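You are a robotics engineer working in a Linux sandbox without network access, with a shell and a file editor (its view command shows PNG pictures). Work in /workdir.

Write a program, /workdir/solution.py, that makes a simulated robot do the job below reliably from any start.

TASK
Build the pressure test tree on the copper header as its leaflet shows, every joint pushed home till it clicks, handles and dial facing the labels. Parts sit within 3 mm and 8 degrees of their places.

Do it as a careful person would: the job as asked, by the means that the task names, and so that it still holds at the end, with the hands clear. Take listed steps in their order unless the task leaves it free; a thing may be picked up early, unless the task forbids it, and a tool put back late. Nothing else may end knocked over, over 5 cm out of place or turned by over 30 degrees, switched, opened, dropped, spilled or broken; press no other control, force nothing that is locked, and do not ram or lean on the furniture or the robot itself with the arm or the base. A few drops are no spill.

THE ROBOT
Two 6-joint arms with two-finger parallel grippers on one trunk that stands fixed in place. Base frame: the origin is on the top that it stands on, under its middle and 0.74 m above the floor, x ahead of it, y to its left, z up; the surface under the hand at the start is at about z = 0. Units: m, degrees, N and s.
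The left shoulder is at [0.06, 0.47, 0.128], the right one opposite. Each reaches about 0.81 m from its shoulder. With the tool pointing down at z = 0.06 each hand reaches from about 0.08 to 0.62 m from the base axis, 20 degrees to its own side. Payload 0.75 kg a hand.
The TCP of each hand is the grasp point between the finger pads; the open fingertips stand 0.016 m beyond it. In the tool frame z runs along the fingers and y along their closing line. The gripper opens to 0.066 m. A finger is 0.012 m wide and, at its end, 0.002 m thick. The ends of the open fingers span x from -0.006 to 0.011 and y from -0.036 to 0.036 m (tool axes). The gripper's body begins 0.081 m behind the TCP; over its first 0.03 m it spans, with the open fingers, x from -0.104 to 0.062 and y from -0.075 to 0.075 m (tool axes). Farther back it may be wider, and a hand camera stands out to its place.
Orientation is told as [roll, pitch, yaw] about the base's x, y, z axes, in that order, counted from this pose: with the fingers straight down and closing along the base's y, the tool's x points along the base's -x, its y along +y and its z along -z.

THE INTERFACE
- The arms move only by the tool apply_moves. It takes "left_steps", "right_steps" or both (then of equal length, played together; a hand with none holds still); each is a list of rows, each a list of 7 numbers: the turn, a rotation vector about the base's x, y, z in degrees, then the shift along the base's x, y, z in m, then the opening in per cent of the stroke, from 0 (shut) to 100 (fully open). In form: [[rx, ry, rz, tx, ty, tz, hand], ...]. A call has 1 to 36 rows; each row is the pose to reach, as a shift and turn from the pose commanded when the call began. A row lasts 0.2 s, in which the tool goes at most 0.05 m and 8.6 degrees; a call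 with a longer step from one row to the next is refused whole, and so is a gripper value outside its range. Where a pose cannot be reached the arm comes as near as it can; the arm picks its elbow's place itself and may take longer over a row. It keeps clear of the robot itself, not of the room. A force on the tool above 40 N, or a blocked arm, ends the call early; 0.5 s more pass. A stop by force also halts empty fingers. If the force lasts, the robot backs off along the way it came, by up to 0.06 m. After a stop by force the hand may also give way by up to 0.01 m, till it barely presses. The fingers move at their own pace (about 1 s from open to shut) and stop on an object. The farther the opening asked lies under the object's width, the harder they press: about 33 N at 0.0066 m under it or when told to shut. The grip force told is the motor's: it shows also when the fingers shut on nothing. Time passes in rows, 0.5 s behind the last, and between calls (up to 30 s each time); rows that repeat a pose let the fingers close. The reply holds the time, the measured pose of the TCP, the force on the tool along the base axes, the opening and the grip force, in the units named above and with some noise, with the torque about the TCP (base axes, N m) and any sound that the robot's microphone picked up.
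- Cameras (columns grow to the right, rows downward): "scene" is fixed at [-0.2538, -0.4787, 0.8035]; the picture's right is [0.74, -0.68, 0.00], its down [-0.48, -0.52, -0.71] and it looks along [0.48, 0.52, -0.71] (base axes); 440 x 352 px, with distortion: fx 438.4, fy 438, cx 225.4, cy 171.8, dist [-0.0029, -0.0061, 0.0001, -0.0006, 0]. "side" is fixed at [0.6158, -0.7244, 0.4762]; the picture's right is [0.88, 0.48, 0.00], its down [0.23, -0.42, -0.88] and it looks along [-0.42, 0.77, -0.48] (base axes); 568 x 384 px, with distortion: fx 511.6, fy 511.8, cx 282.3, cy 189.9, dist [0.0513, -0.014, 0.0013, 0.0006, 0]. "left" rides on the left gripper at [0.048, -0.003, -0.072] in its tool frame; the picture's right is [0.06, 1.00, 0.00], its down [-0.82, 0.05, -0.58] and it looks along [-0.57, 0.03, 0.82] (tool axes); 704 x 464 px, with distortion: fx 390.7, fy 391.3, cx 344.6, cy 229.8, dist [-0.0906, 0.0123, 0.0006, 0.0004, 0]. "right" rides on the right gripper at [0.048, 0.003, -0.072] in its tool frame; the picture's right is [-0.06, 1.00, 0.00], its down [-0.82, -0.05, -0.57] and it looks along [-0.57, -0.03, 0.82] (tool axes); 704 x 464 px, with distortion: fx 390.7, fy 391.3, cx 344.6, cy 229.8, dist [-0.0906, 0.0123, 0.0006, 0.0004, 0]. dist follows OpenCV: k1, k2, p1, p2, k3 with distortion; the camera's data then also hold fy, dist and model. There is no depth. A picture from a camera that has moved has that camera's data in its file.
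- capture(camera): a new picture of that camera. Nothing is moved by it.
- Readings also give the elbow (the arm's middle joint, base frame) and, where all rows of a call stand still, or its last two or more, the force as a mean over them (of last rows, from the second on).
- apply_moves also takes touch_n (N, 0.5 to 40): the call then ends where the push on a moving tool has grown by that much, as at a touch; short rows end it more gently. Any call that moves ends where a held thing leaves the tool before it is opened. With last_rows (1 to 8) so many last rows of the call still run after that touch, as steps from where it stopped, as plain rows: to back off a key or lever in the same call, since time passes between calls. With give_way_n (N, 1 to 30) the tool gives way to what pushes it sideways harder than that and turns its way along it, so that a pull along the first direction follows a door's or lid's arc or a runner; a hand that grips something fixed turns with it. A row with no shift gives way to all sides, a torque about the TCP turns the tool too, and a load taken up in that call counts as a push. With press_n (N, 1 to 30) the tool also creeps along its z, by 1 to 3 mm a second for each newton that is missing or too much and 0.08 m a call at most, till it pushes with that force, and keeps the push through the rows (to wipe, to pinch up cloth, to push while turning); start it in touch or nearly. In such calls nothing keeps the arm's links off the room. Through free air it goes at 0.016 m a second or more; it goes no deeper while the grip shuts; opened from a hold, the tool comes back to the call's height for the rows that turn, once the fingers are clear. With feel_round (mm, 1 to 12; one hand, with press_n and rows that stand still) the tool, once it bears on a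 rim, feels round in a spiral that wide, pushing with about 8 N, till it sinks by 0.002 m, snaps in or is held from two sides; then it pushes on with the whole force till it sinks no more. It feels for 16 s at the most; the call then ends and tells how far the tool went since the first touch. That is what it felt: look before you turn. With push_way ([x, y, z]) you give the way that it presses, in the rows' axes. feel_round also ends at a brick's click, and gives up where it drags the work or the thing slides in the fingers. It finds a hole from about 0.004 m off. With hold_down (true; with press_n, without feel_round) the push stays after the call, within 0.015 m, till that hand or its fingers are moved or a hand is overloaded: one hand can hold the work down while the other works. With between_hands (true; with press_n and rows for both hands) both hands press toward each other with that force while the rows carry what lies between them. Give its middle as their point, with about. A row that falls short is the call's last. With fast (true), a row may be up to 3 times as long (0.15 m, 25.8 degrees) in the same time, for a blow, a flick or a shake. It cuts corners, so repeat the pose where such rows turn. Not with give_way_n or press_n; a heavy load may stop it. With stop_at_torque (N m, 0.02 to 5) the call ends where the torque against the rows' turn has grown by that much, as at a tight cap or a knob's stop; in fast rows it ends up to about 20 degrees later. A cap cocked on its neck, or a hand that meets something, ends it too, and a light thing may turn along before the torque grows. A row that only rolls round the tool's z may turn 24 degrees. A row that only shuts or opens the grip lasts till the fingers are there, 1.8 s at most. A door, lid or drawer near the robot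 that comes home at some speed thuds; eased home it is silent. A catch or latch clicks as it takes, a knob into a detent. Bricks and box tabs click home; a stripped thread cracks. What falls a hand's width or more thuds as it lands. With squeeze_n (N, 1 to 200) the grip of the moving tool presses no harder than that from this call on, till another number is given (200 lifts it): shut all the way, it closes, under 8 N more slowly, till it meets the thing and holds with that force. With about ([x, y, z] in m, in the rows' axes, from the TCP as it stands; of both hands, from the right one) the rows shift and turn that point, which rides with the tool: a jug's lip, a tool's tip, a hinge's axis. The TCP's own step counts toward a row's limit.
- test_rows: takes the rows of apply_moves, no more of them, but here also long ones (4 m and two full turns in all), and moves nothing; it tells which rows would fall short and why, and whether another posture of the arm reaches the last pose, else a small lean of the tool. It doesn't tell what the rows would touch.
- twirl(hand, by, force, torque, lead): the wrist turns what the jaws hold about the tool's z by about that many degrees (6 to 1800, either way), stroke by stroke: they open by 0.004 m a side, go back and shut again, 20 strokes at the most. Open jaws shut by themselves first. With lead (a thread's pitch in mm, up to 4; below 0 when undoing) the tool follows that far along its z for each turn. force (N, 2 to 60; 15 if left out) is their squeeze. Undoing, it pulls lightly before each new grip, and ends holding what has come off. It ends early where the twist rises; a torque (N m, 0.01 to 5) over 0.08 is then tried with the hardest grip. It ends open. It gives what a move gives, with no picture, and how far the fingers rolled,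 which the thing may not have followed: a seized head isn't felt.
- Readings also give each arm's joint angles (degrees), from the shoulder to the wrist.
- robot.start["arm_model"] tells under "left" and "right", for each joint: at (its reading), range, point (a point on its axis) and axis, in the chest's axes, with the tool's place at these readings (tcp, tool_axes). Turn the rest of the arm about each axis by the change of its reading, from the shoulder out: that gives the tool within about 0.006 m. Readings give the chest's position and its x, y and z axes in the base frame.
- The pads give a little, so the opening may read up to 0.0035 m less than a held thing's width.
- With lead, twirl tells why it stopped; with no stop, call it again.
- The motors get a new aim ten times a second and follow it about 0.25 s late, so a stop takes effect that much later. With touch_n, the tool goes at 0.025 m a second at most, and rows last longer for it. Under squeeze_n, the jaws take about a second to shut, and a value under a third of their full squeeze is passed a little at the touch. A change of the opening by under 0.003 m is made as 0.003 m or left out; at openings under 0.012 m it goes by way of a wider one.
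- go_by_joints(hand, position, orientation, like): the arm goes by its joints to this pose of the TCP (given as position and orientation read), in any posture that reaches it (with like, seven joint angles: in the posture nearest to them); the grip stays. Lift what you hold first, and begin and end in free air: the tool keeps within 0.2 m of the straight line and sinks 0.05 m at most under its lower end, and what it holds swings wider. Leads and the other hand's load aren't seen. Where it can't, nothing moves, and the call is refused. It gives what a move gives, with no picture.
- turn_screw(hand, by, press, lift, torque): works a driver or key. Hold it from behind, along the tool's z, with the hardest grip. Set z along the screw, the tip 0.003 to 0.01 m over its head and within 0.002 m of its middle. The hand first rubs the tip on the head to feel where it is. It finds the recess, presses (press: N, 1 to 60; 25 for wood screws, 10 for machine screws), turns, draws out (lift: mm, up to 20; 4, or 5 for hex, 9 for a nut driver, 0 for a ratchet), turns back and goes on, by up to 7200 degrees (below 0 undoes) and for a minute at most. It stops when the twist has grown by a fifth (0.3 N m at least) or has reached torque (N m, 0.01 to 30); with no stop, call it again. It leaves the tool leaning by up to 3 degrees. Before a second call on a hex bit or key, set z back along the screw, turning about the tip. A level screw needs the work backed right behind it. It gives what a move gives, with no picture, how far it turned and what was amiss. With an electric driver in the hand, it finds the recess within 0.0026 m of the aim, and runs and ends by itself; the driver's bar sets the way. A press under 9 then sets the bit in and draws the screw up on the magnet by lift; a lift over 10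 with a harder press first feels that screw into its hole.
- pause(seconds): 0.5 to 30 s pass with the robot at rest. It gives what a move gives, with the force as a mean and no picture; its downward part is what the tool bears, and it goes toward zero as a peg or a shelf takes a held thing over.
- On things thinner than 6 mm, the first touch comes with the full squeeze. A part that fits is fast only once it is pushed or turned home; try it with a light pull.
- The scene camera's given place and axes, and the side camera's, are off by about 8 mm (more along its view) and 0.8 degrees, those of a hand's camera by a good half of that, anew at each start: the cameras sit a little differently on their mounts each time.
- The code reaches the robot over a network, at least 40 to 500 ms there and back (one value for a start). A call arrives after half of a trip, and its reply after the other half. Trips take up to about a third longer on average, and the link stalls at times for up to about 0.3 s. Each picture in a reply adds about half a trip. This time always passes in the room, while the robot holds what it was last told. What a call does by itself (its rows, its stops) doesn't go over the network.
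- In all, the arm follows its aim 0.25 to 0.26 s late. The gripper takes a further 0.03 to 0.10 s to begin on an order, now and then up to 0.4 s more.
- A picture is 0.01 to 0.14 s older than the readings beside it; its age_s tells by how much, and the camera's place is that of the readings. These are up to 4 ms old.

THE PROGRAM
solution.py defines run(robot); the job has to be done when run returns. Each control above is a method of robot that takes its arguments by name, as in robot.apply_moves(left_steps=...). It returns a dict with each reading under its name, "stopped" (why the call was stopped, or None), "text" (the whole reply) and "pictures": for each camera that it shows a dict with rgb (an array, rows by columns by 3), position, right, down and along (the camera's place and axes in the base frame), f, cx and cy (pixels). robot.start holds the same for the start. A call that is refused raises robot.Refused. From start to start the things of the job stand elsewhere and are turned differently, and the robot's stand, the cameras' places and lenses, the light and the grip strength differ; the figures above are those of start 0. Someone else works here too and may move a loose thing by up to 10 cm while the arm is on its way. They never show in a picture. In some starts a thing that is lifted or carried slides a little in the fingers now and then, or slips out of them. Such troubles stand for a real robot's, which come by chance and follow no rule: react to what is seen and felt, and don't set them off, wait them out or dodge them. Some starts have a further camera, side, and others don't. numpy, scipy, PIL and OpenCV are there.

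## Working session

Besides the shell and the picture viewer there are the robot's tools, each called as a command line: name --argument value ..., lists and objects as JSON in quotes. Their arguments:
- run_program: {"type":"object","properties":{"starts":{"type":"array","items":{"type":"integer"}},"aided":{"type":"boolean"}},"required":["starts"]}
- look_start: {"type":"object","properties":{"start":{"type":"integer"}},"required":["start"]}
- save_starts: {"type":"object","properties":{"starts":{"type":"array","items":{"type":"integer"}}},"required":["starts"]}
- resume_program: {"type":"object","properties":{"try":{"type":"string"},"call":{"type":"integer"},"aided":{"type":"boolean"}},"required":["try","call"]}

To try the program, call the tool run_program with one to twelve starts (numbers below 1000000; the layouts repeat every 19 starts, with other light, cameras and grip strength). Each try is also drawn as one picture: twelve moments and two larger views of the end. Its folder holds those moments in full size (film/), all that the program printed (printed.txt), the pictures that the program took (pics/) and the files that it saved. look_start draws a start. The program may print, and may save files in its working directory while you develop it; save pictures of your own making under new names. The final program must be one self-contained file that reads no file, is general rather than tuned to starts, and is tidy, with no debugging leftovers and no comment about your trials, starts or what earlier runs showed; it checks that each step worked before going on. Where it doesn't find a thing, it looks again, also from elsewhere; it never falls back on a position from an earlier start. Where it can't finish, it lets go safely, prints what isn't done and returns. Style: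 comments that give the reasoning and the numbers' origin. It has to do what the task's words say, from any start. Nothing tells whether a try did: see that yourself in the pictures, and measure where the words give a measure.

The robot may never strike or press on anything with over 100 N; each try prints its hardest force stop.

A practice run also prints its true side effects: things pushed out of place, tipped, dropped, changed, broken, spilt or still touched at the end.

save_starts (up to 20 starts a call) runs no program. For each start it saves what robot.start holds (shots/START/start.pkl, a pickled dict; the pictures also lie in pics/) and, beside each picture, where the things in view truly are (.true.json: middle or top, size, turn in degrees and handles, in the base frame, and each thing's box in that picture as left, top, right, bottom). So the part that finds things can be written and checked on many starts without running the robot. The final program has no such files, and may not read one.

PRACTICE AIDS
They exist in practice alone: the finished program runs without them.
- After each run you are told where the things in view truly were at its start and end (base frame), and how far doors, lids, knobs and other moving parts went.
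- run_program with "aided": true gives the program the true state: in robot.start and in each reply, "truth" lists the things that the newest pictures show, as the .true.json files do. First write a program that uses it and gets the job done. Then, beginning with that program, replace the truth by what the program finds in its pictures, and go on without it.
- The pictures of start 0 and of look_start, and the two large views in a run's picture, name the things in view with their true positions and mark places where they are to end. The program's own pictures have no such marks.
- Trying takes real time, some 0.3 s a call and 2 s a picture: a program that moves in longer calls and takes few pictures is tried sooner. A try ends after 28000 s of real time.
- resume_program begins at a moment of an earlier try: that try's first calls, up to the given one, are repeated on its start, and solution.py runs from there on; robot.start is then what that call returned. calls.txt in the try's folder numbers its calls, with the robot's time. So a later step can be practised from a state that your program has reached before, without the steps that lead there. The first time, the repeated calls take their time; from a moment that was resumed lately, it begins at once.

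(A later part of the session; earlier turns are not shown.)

run_program --starts '[212,213,214,215,216,217,218,7301,15555,48020,90417,654321]'

```text
start 212: the program ran to its end; ended at 1457 s after 786 calls; force stops 0; side effects: none; picture: runs/042_start212/film.png
truly, at the start (base frame, m): red riser pipe middle [0.29, -0.142, 0.036], turned -90.0 degrees; red push-fit valve middle [0.429, -0.015, 0.019], turned 124.0 degrees; hammer arrestor middle [0.402, 0.029, 0.013], turned 176.0 degrees; blue riser pipe middle [0.22, -0.142, 0.036], turned -90.0 degrees; blue push-fit valve middle [0.342, 0.313, 0.018], turned -63.0 degrees; test gauge middle [0.221, -0.275, 0.011], turned -58.0 degrees; white riser pipe middle [0.36, -0.142, 0.036], turned -90.0 degrees; white push-fit valve middle [0.137, 0.34, 0.02], turned 158.0 degrees; air fill nipple middle [0.079, -0.128, 0.011], turned -20.0 degrees; pressure test tree leaflet middle [0.589, 0.05, 0.133], turned -90.0 degrees; shower trim plate middle [0.285, -0.43, 0.017], turned -90.0 degrees; shower lever middle [0.43, -0.438, 0.018], turned 180.0 degrees
truly, at the end (base frame, m): red riser pipe middle [0.3, 0.135, 0.083], turned -106.0 degrees; red push-fit valve middle [0.293, 0.135, 0.132], turned -90.0 degrees; hammer arrestor middle [0.3, 0.135, 0.195], turned 155.0 degrees; blue riser pipe middle [0.3, 0.05, 0.083], turned -57.0 degrees; blue push-fit valve middle [0.293, 0.05, 0.132], turned -89.0 degrees; test gauge middle [0.3, 0.05, 0.192], turned -89.0 degrees; white riser pipe middle [0.3, -0.035, 0.083], turned -93.0 degrees; white push-fit valve middle [0.293, -0.035, 0.132], turned -90.0 degrees; air fill nipple middle [0.3, -0.036, 0.18], turned -144.0 degrees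; shower trim plate middle [0.285, -0.43, 0.017], turned -90.0 degrees; shower lever middle [0.43, -0.438, 0.018], turned 180.0 degrees; shower valve leaflet middle [0.589, -0.67, 0.133], turned -90.0 degrees
All nine parts have clicked home.

start 213: the program ran to its end; ended at 1548 s after 845 calls; force stops 0; side effects: none; picture: runs/042_start213/film.png
truly, at the start (base frame, m): red riser pipe middle [0.29, -0.242, 0.036], turned -90.0 degrees; red push-fit valve middle [0.158, 0.093, 0.017], turned -7.0 degrees; hammer arrestor middle [0.422, -0.13, 0.013], turned 121.0 degrees; blue riser pipe middle [0.22, -0.242, 0.036], turned -90.0 degrees; blue push-fit valve middle [0.416, 0.143, 0.02], turned -90.0 degrees; test gauge middle [0.261, -0.381, 0.011], turned -56.0 degrees; white riser pipe middle [0.36, -0.242, 0.036], turned -90.0 degrees; white push-fit valve middle [0.179, -0.075, 0.017], turned 2.0 degrees; air fill nipple middle [0.402, -0.07, 0.011], turned -93.0 degrees; pressure test tree leaflet middle [0.589, -0.05, 0.133], turned -90.0 degrees; shower trim plate middle [0.285, -0.53, 0.017], turned -90.0 degrees; shower lever middle [0.43, -0.538, 0.018], turned 180.0 degrees
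truly, at the end (base frame, m): red riser pipe middle [0.3, 0.035, 0.083], turned -74.0 degrees; red push-fit valve middle [0.293, 0.035, 0.132], turned -91.0 degrees; hammer arrestor middle [0.3, 0.035, 0.195], turned -127.0 degrees; blue riser pipe middle [0.3, -0.05, 0.083], turned -90.0 degrees; blue push-fit valve middle [0.293, -0.05, 0.132], turned -89.0 degrees; test gauge middle [0.299, -0.051, 0.192], turned -90.0 degrees; white riser pipe middle [0.3, -0.135, 0.083], turned -60.0 degrees; white push-fit valve middle [0.293, -0.135, 0.132], turned -89.0 degrees; air fill nipple middle [0.3, -0.136, 0.18], turned -138.0 degrees; shower trim plate middle [0.285, -0.53, 0.017], turned -90.0 degrees; shower lever middle [0.43, -0.538, 0.018], turned 180.0 degrees
All nine parts have clicked home.

start 214: the program ran to its end; ended at 1366 s after 769 calls; force stops 0; side effects: none; picture: runs/042_start214/film.png
truly, at the start (base frame, m): red riser pipe middle [0.29, -0.192, 0.036], turned -90.0 degrees; red push-fit valve middle [0.409, 0.302, 0.02], turned 86.0 degrees; hammer arrestor middle [0.175, -0.305, 0.013], turned -78.0 degrees; blue riser pipe middle [0.22, -0.192, 0.036], turned -90.0 degrees; blue push-fit valve middle [0.252, 0.215, 0.029], turned -25.0 degrees; test gauge middle [0.334, -0.325, 0.011], turned -100.0 degrees; white riser pipe middle [0.36, -0.192, 0.036], turned -90.0 degrees; white push-fit valve middle [0.413, 0.058, 0.02], turned -110.0 degrees; air fill nipple middle [0.215, -0.055, 0.011], turned 20.0 degrees; shower trim plate middle [0.285, -0.48, 0.017], turned -90.0 degrees; pressure test tree leaflet middle [0.589, 0.0, 0.133], turned -90.0 degrees; shower lever middle [0.43, -0.487, 0.018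], turned 180.0 degrees
truly, at the end (base frame, m): red riser pipe middle [0.3, 0.085, 0.083], turned -90.0 degrees; red push-fit valve middle [0.293, 0.085, 0.132], turned -91.0 degrees; hammer arrestor middle [0.3, 0.085, 0.195], turned -117.0 degrees; blue riser pipe middle [0.3, 0.0, 0.083], turned -59.0 degrees; blue push-fit valve middle [0.293, 0.001, 0.132], turned -92.0 degrees; test gauge middle [0.298, 0.001, 0.192], turned -90.0 degrees; white riser pipe middle [0.3, -0.085, 0.083], turned -84.0 degrees; white push-fit valve middle [0.293, -0.085, 0.132], turned -87.0 degrees; air fill nipple middle [0.299, -0.086, 0.18], turned 92.0 degrees; shower trim plate middle [0.285, -0.48, 0.017], turned -90.0 degrees; shower lever middle [0.43, -0.487, 0.018], turned 180.0 degrees; shower valve leaflet middle [0.589, -0.72, 0.133], turned -90.0 degrees
All nine parts have clicked home.

start 215: the program ran to its end; ended at 1348 s after 739 calls; force stops 1, the hardest at 41 N; side effects: none; picture: runs/042_start215/film.png
truly, at the start (base frame, m): red riser pipe middle [0.29, -0.142, 0.036], turned -90.0 degrees; red push-fit valve middle [0.167, 0.1, 0.02], turned 54.0 degrees; hammer arrestor middle [0.34, -0.272, 0.013], turned 141.0 degrees; blue riser pipe middle [0.22, -0.142, 0.036], turned -90.0 degrees; blue push-fit valve middle [0.106, 0.27, 0.02], turned 122.0 degrees; test gauge middle [0.255, -0.282, 0.011], turned 7.0 degrees; white riser pipe middle [0.36, -0.142, 0.036], turned -90.0 degrees; white push-fit valve middle [0.402, 0.251, 0.02], turned 179.0 degrees; air fill nipple middle [0.218, -0.012, 0.011], turned 166.0 degrees; pressure test tree leaflet middle [0.574, 0.046, 0.133], turned -90.0 degrees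; shower trim plate middle [0.285, -0.43, 0.017], turned -90.0 degrees; shower lever middle [0.43, -0.437, 0.018], turned 180.0 degrees
truly, at the end (base frame, m): red riser pipe middle [0.3, 0.135, 0.083], turned -89.0 degrees; red push-fit valve middle [0.293, 0.135, 0.132], turned -90.0 degrees; hammer arrestor middle [0.3, 0.135, 0.195], turned -118.0 degrees; blue riser pipe middle [0.3, 0.05, 0.083], turned -55.0 degrees; blue push-fit valve middle [0.293, 0.05, 0.132], turned -91.0 degrees; test gauge middle [0.3, 0.049, 0.192], turned -90.0 degrees; white riser pipe middle [0.3, -0.035, 0.083], turned -73.0 degrees; white push-fit valve middle [0.293, -0.035, 0.132], turned -91.0 degrees; air fill nipple middle [0.299, -0.036, 0.18], turned -136.0 degrees; shower trim plate middle [0.285, -0.43, 0.017], turned -90.0 degrees; shower lever middle [0.43, -0.437, 0.018], turned 180.0 degrees; shower valve leaflet middle [0.589, -0.67, 0.133], turned -90.0 degrees
All nine parts have clicked home.

start 216: the program ran to its end; ended at 1271 s after 754 calls; force stops 0; side effects: none; picture: runs/042_start216/film.png
truly, at the start (base frame, m): red riser pipe middle [0.29, -0.092, 0.036], turned -90.0 degrees; red push-fit valve middle [0.184, 0.077, 0.02], turned 107.0 degrees; hammer arrestor middle [0.097, -0.248, 0.013], turned -144.0 degrees; blue riser pipe middle [0.22, -0.092, 0.036], turned -90.0 degrees; blue push-fit valve middle [0.24, 0.345, 0.026], turned 126.0 degrees; test gauge middle [0.138, -0.106, 0.011], turned -54.0 degrees; white riser pipe middle [0.36, -0.092, 0.036], turned -90.0 degrees; white push-fit valve middle [0.085, 0.16, 0.02], turned 176.0 degrees; air fill nipple middle [0.128, 0.005, 0.011], turned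 110.0 degrees; pressure test tree leaflet middle [0.536, 0.185, 0.133], turned -90.0 degrees; shower trim plate middle [0.285, -0.38, 0.017], turned -90.0 degrees; shower lever middle [0.43, -0.388, 0.018], turned 180.0 degrees
truly, at the end (base frame, m): red riser pipe middle [0.3, 0.185, 0.083], turned -105.0 degrees; red push-fit valve middle [0.294, 0.185, 0.132], turned -91.0 degrees; hammer arrestor middle [0.3, 0.185, 0.195], turned -118.0 degrees; blue riser pipe middle [0.3, 0.1, 0.083], turned -61.0 degrees; blue push-fit valve middle [0.293, 0.1, 0.132], turned -90.0 degrees; test gauge middle [0.3, 0.1, 0.192], turned -91.0 degrees; white riser pipe middle [0.3, 0.015, 0.083], turned -148.0 degrees; white push-fit valve middle [0.293, 0.015, 0.132], turned -91.0 degrees; air fill nipple middle [0.3, 0.015, 0.18], turned 122.0 degrees; shower trim plate middle [0.285, -0.38, 0.017], turned -90.0 degrees; shower lever middle [0.43, -0.388, 0.018], turned 180.0 degrees; shower valve leaflet middle [0.589, -0.62, 0.133], turned -90.0 degrees; pressure test tree leaflet middle [0.536, 0.185, 0.133], turned -90.0 degrees; chrome sleeve middle [0.368, -0.8, 0.025], turned -90.0 degrees
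All nine parts have clicked home.

start 217: the program ran to its end; ended at 1471 s after 851 calls; force stops 0; side effects: none; picture: runs/042_start217/film.png
truly, at the start (base frame, m): red riser pipe middle [0.29, -0.092, 0.036], turned -90.0 degrees; red push-fit valve middle [0.424, 0.299, 0.021], turned 9.0 degrees; hammer arrestor middle [0.144, -0.004, 0.013], turned 171.0 degrees; blue riser pipe middle [0.22, -0.092, 0.036], turned -90.0 degrees; blue push-fit valve middle [0.087, 0.216, 0.02], turned -146.0 degrees; test gauge middle [0.172, 0.151, 0.011], turned 142.0 degrees; white riser pipe middle [0.36, -0.092, 0.036], turned -90.0 degrees; white push-fit valve middle [0.385, 0.073, 0.017], turned 71.0 degrees; air fill nipple middle [0.183, -0.208, 0.011], turned 110.0 degrees; shower trim plate middle [0.285, -0.38, 0.017], turned -90.0 degrees; pressure test tree leaflet middle [0.541, 0.03, 0.133], turned -90.0 degrees; shower lever middle [0.43, -0.388, 0.018], turned 180.0 degrees
truly, at the end (base frame, m): red riser pipe middle [0.3, 0.185, 0.083], turned -112.0 degrees; red push-fit valve middle [0.293, 0.185, 0.132], turned -92.0 degrees; hammer arrestor middle [0.3, 0.185, 0.195], turned 85.0 degrees; blue riser pipe middle [0.3, 0.1, 0.083], turned -58.0 degrees; blue push-fit valve middle [0.293, 0.1, 0.132], turned -91.0 degrees; test gauge middle [0.3, 0.1, 0.192], turned -93.0 degrees; white riser pipe middle [0.3, 0.015, 0.083], turned -116.0 degrees; white push-fit valve middle [0.293, 0.015, 0.132], turned -90.0 degrees; air fill nipple middle [0.299, 0.016, 0.18], turned 106.0 degrees; shower trim plate middle [0.285, -0.38, 0.017], turned -90.0 degrees; shower lever middle [0.43, -0.388, 0.018], turned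 180.0 degrees; shower valve leaflet middle [0.589, -0.62, 0.133], turned -90.0 degrees; chrome sleeve middle [0.368, -0.8, 0.025], turned -90.0 degrees
The gauge slipped out of the fingers.
All nine parts have clicked home.

start 218: the program ran to its end; ended at 1763 s after 896 calls; force stops 0; side effects: none; picture: runs/042_start218/film.png
truly, at the start (base frame, m): red riser pipe middle [0.29, -0.092, 0.036], turned -90.0 degrees; red push-fit valve middle [0.434, -0.013, 0.02], turned -16.0 degrees; hammer arrestor middle [0.204, -0.008, 0.013], turned -25.0 degrees; blue riser pipe middle [0.22, -0.092, 0.036], turned -90.0 degrees; blue push-fit valve middle [0.2, 0.199, 0.017], turned 57.0 degrees; test gauge middle [0.125, -0.182, 0.011], turned 38.0 degrees; white riser pipe middle [0.36, -0.092, 0.036], turned -90.0 degrees; white push-fit valve middle [0.421, 0.272, 0.017], turned 97.0 degrees; air fill nipple middle [0.411, -0.139, 0.011], turned 162.0 degrees; pressure test tree leaflet middle [0.574, 0.148, 0.133], turned -91.0 degrees; shower trim plate middle [0.285, -0.38, 0.017], turned -90.0 degrees; shower lever middle [0.43, -0.387, 0.018], turned 180.0 degrees
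truly, at the end (base frame, m): red riser pipe middle [0.3, 0.185, 0.083], turned -129.0 degrees; red push-fit valve middle [0.293, 0.185, 0.132], turned -90.0 degrees; hammer arrestor middle [0.299, 0.185, 0.195], turned -153.0 degrees; blue riser pipe middle [0.3, 0.1, 0.083], turned -58.0 degrees; blue push-fit valve middle [0.293, 0.1, 0.132], turned -90.0 degrees; test gauge middle [0.3, 0.1, 0.192], turned -90.0 degrees; white riser pipe middle [0.3, 0.015, 0.083], turned -73.0 degrees; white push-fit valve middle [0.293, 0.015, 0.132], turned -90.0 degrees; air fill nipple middle [0.299, 0.015, 0.18], turned 121.0 degrees; shower trim plate middle [0.285, -0.38, 0.017], turned -90.0 degrees; shower lever middle [0.43, -0.387, 0.018], turned 180.0 degrees; shower valve leaflet middle [0.589, -0.62, 0.133], turned -90.0 degrees; chrome sleeve middle [0.368, -0.8, 0.025], turned -90.0 degrees
All nine parts have clicked home.

start 7301: the program ran to its end; ended at 1518 s after 811 calls; force stops 0; side effects: none; picture: runs/042_start7301/film.png
truly, at the start (base frame, m): red riser pipe middle [0.29, -0.192, 0.036], turned -90.0 degrees; red push-fit valve middle [0.409, 0.302, 0.02], turned 86.0 degrees; hammer arrestor middle [0.175, -0.305, 0.013], turned -78.0 degrees; blue riser pipe middle [0.22, -0.192, 0.036], turned -90.0 degrees; blue push-fit valve middle [0.252, 0.215, 0.029], turned -25.0 degrees; test gauge middle [0.333, -0.325, 0.011], turned -100.0 degrees; white riser pipe middle [0.36, -0.192, 0.036], turned -90.0 degrees; white push-fit valve middle [0.413, 0.058, 0.02], turned -110.0 degrees; air fill nipple middle [0.215, -0.055, 0.011], turned 20.0 degrees; shower lever middle [0.43, -0.488, 0.018], turned 180.0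 degrees; shower trim plate middle [0.285, -0.48, 0.017], turned -90.0 degrees; pressure test tree leaflet middle [0.589, 0.0, 0.133], turned -90.0 degrees; shower valve leaflet middle [0.589, -0.72, 0.133], turned -90.0 degrees
truly, at the end (base frame, m): red riser pipe middle [0.3, 0.085, 0.083], turned -104.0 degrees; red push-fit valve middle [0.293, 0.085, 0.132], turned -91.0 degrees; hammer arrestor middle [0.299, 0.085, 0.195], turned -114.0 degrees; blue riser pipe middle [0.3, 0.0, 0.083], turned -43.0 degrees; blue push-fit valve middle [0.293, 0.0, 0.132], turned -89.0 degrees; test gauge middle [0.299, 0.001, 0.192], turned -92.0 degrees; white riser pipe middle [0.3, -0.085, 0.083], turned -74.0 degrees; white push-fit valve middle [0.293, -0.085, 0.132], turned -88.0 degrees; air fill nipple middle [0.3, -0.085, 0.18], turned 89.0 degrees; shower trim plate middle [0.285, -0.48, 0.017], turned -90.0 degrees; shower lever middle [0.43, -0.488, 0.018], turned 180.0 degrees; shower valve leaflet middle [0.589, -0.72, 0.133], turned -90.0 degrees
The blue valve slipped out of the fingers.
All nine parts have clicked home.

start 15555: the program ran to its end; ended at 1326 s after 820 calls; force stops 0; side effects: none; picture: runs/042_start15555/film.png
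truly, at the start (base frame, m): red riser pipe middle [0.29, -0.092, 0.036], turned -90.0 degrees; red push-fit valve middle [0.423, 0.167, 0.02], turned 32.0 degrees; hammer arrestor middle [0.147, -0.208, 0.013], turned 145.0 degrees; blue riser pipe middle [0.22, -0.092, 0.036], turned -90.0 degrees; blue push-fit valve middle [0.41, 0.3, 0.019], turned 160.0 degrees; test gauge middle [0.3, -0.22, 0.011], turned -56.0 degrees; white riser pipe middle [0.36, -0.092, 0.036], turned -90.0 degrees; white push-fit valve middle [0.144, 0.276, 0.02], turned -93.0 degrees; air fill nipple middle [0.129, 0.121, 0.011], turned 30.0 degrees; pressure test tree leaflet middle [0.589, 0.1, 0.133], turned -90.0 degrees; shower trim plate middle [0.285, -0.38, 0.017], turned -90.0 degrees; shower lever middle [0.43, -0.388, 0.018], turned 180.0 degrees
truly, at the end (base frame, m): red riser pipe middle [0.3, 0.185, 0.083], turned -106.0 degrees; red push-fit valve middle [0.293, 0.185, 0.132], turned -91.0 degrees; hammer arrestor middle [0.3, 0.185, 0.195], turned -120.0 degrees; blue riser pipe middle [0.3, 0.1, 0.083], turned -137.0 degrees; blue push-fit valve middle [0.293, 0.1, 0.132], turned -90.0 degrees; test gauge middle [0.3, 0.1, 0.192], turned -90.0 degrees; white riser pipe middle [0.3, 0.015, 0.083], turned -150.0 degrees; white push-fit valve middle [0.293, 0.016, 0.132], turned -91.0 degrees; air fill nipple middle [0.3, 0.016, 0.18], turned 71.0 degrees; shower trim plate middle [0.285, -0.38, 0.017], turned -90.0 degrees; shower lever middle [0.43, -0.388, 0.018], turned 180.0 degrees; shower valve leaflet middle [0.589, -0.62, 0.133], turned -90.0 degrees; chrome sleeve middle [0.368, -0.8, 0.025], turned -90.0 degrees
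All nine parts have clicked home.

start 48020: the program ran to its end; ended at 1374 s after 720 calls; force stops 0; side effects: none; picture: runs/042_start48020/film.png
truly, at the start (base frame, m): red riser pipe middle [0.29, -0.092, 0.036], turned -90.0 degrees; red push-fit valve middle [0.184, 0.077, 0.02], turned 107.0 degrees; hammer arrestor middle [0.097, -0.248, 0.013], turned -144.0 degrees; blue riser pipe middle [0.22, -0.092, 0.036], turned -90.0 degrees; blue push-fit valve middle [0.24, 0.345, 0.026], turned 126.0 degrees; test gauge middle [0.138, -0.106, 0.011], turned -54.0 degrees; white riser pipe middle [0.36, -0.092, 0.036], turned -90.0 degrees; white push-fit valve middle [0.085, 0.16, 0.02], turned 176.0 degrees; air fill nipple middle [0.128, 0.005, 0.011], turned 110.0 degrees; pressure test tree leaflet middle [0.536, 0.185, 0.133], turned -90.0 degrees; shower trim plate middle [0.285, -0.38, 0.017], turned -90.0 degrees; shower lever middle [0.43, -0.388, 0.018], turned 180.0 degrees
truly, at the end (base frame, m): red riser pipe middle [0.3, 0.185, 0.083], turned -132.0 degrees; red push-fit valve middle [0.293, 0.185, 0.132], turned -91.0 degrees; hammer arrestor middle [0.3, 0.185, 0.195], turned -118.0 degrees; blue riser pipe middle [0.3, 0.1, 0.083], turned -73.0 degrees; blue push-fit valve middle [0.293, 0.1, 0.132], turned -90.0 degrees; test gauge middle [0.3, 0.1, 0.192], turned -89.0 degrees; white riser pipe middle [0.3, 0.015, 0.083], turned -120.0 degrees; white push-fit valve middle [0.293, 0.015, 0.132], turned -89.0 degrees; air fill nipple middle [0.3, 0.015, 0.18], turned 110.0 degrees; shower trim plate middle [0.285, -0.38, 0.017], turned -90.0 degrees; shower lever middle [0.43, -0.388, 0.018],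 turned 180.0 degrees; shower valve leaflet middle [0.589, -0.62, 0.133], turned -90.0 degrees; pressure test tree leaflet middle [0.536, 0.185, 0.133], turned -90.0 degrees; chrome sleeve middle [0.368, -0.8, 0.025], turned -90.0 degrees
The gauge slipped out of the fingers.
All nine parts have clicked home.

start 90417: the program ran to its end; ended at 1224 s after 686 calls; force stops 0; side effects: none; picture: runs/042_start90417/film.png
truly, at the start (base frame, m): red riser pipe middle [0.29, -0.192, 0.036], turned -90.0 degrees; red push-fit valve middle [0.206, 0.259, 0.017], turned -48.0 degrees; hammer arrestor middle [0.424, 0.014, 0.013], turned 14.0 degrees; blue riser pipe middle [0.22, -0.192, 0.036], turned -90.0 degrees; blue push-fit valve middle [0.211, -0.099, 0.023], turned 162.0 degrees; test gauge middle [0.514, -0.306, 0.011], turned -11.0 degrees; white riser pipe middle [0.36, -0.192, 0.036], turned -90.0 degrees; white push-fit valve middle [0.17, 0.162, 0.021], turned -136.0 degrees; air fill nipple middle [0.405, -0.097, 0.011], turned 42.0 degrees; pressure test tree leaflet middle [0.568, 0.058, 0.133], turned -93.0 degrees; shower trim plate middle [0.285, -0.48, 0.017], turned -90.0 degrees; shower lever middle [0.43, -0.488, 0.018], turned 180.0 degrees
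truly, at the end (base frame, m): red riser pipe middle [0.3, 0.085, 0.083], turned -75.0 degrees; red push-fit valve middle [0.293, 0.085, 0.132], turned -89.0 degrees; hammer arrestor middle [0.3, 0.085, 0.195], turned -160.0 degrees; blue riser pipe middle [0.3, 0.0, 0.083], turned -47.0 degrees; blue push-fit valve middle [0.293, 0.0, 0.132], turned -91.0 degrees; test gauge middle [0.3, 0.0, 0.192], turned -90.0 degrees; white riser pipe middle [0.3, -0.085, 0.083], turned -88.0 degrees; white push-fit valve middle [0.293, -0.085, 0.132], turned -90.0 degrees; air fill nipple middle [0.3, -0.085, 0.18], turned 99.0 degrees; shower trim plate middle [0.285, -0.48, 0.017], turned -90.0 degrees; shower lever middle [0.43, -0.488, 0.018], turned 180.0 degrees; shower valve leaflet middle [0.589, -0.72, 0.133], turned -90.0 degrees
All nine parts have clicked home.

start 654321: the program ran to its end; ended at 1451 s after 825 calls; force stops 0; side effects: none; picture: runs/042_start654321/film.png
truly, at the start (base frame, m): red riser pipe middle [0.29, -0.242, 0.036], turned -90.0 degrees; red push-fit valve middle [0.4, -0.069, 0.02], turned 138.0 degrees; hammer arrestor middle [0.429, -0.3, 0.013], turned -36.0 degrees; blue riser pipe middle [0.22, -0.242, 0.036], turned -90.0 degrees; blue push-fit valve middle [0.22, 0.078, 0.02], turned 1.0 degrees; test gauge middle [0.148, -0.079, 0.011], turned 162.0 degrees; white riser pipe middle [0.36, -0.242, 0.036], turned -90.0 degrees; white push-fit valve middle [0.373, 0.087, 0.021], turned 68.0 degrees; air fill nipple middle [0.166, -0.296, 0.011], turned 165.0 degrees; shower trim plate middle [0.285, -0.53, 0.017], turned -90.0 degrees; shower lever middle [0.43, -0.537, 0.018], turned 180.0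 degrees
truly, at the end (base frame, m): red riser pipe middle [0.3, 0.035, 0.083], turned -88.0 degrees; red push-fit valve middle [0.293, 0.035, 0.132], turned -91.0 degrees; hammer arrestor middle [0.3, 0.035, 0.195], turned -167.0 degrees; blue riser pipe middle [0.3, -0.05, 0.083], turned -79.0 degrees; blue push-fit valve middle [0.293, -0.05, 0.132], turned -89.0 degrees; test gauge middle [0.3, -0.05, 0.192], turned -91.0 degrees; white riser pipe middle [0.3, -0.135, 0.083], turned -91.0 degrees; white push-fit valve middle [0.293, -0.135, 0.132], turned -90.0 degrees; air fill nipple middle [0.3, -0.136, 0.18], turned 99.0 degrees; shower trim plate middle [0.285, -0.53, 0.017], turned -90.0 degrees; shower lever middle [0.43, -0.537, 0.018], turned 180.0 degrees
All nine parts have clicked home.
```

```bash
cd /workdir && cmp solution.py tmp/solution_041.py && echo same && python -m py_compile solution.py && wc -l solution.py && grep -nE "open\(|pickle|np\.load|imread|imwrite|truth" solution.py; sed -n 1,40p solution.py
```

```text
same
2181 solution.py
"""Builds the pressure test tree on the copper header, in the order of its leaflet.

The arms read their own pose some degrees wrong, so the program first calibrates them on the header with the hand
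cameras. It finds things by fitting the outlines of measured models to the pictures. Each part is then picked up,
measured in the hand, set loosely into its socket, turned to face the labels, and pushed home from above.

Poses are 4 x 4 matrices, in metres and radians; most functions also take whole stacks of them.
"""
from functools import cached_property, lru_cache
from itertools import product
from operator import itemgetter

import cv2
import numpy as np
from scipy.optimize import least_squares
from scipy.spatial import ConvexHull
from scipy.spatial.transform import Rotation

MM = 1e-3
DEG = np.pi / 180
X, Y, Z = 0, 1, 2
UP = np.array([0, 0, 1.0])
inv, norm, first = np.linalg.inv, np.linalg.norm, itemgetter(0)


# ------------------------------------------------------------------------------------------------------------ poses

def shift(x=0.0, y=0.0, z=0.0):
    offset = np.stack(np.broadcast_arrays(x, y, z), -1)
    pose = np.tile(np.eye(4), offset.shape[:-1] + (1, 1))
    pose[..., :3, 3] = offset
    return pose


def turn(axis, angle):
    i, j = (axis + 1) % 3, (axis + 2) % 3
    pose = np.tile(np.eye(4), np.shape(angle) + (1, 1))
    pose[..., i, i] = pose[..., j, j] = np.cos(angle)
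    pose[..., j, i] = np.sin(angle)
    pose[..., i, j] = -np.sin(angle)
```

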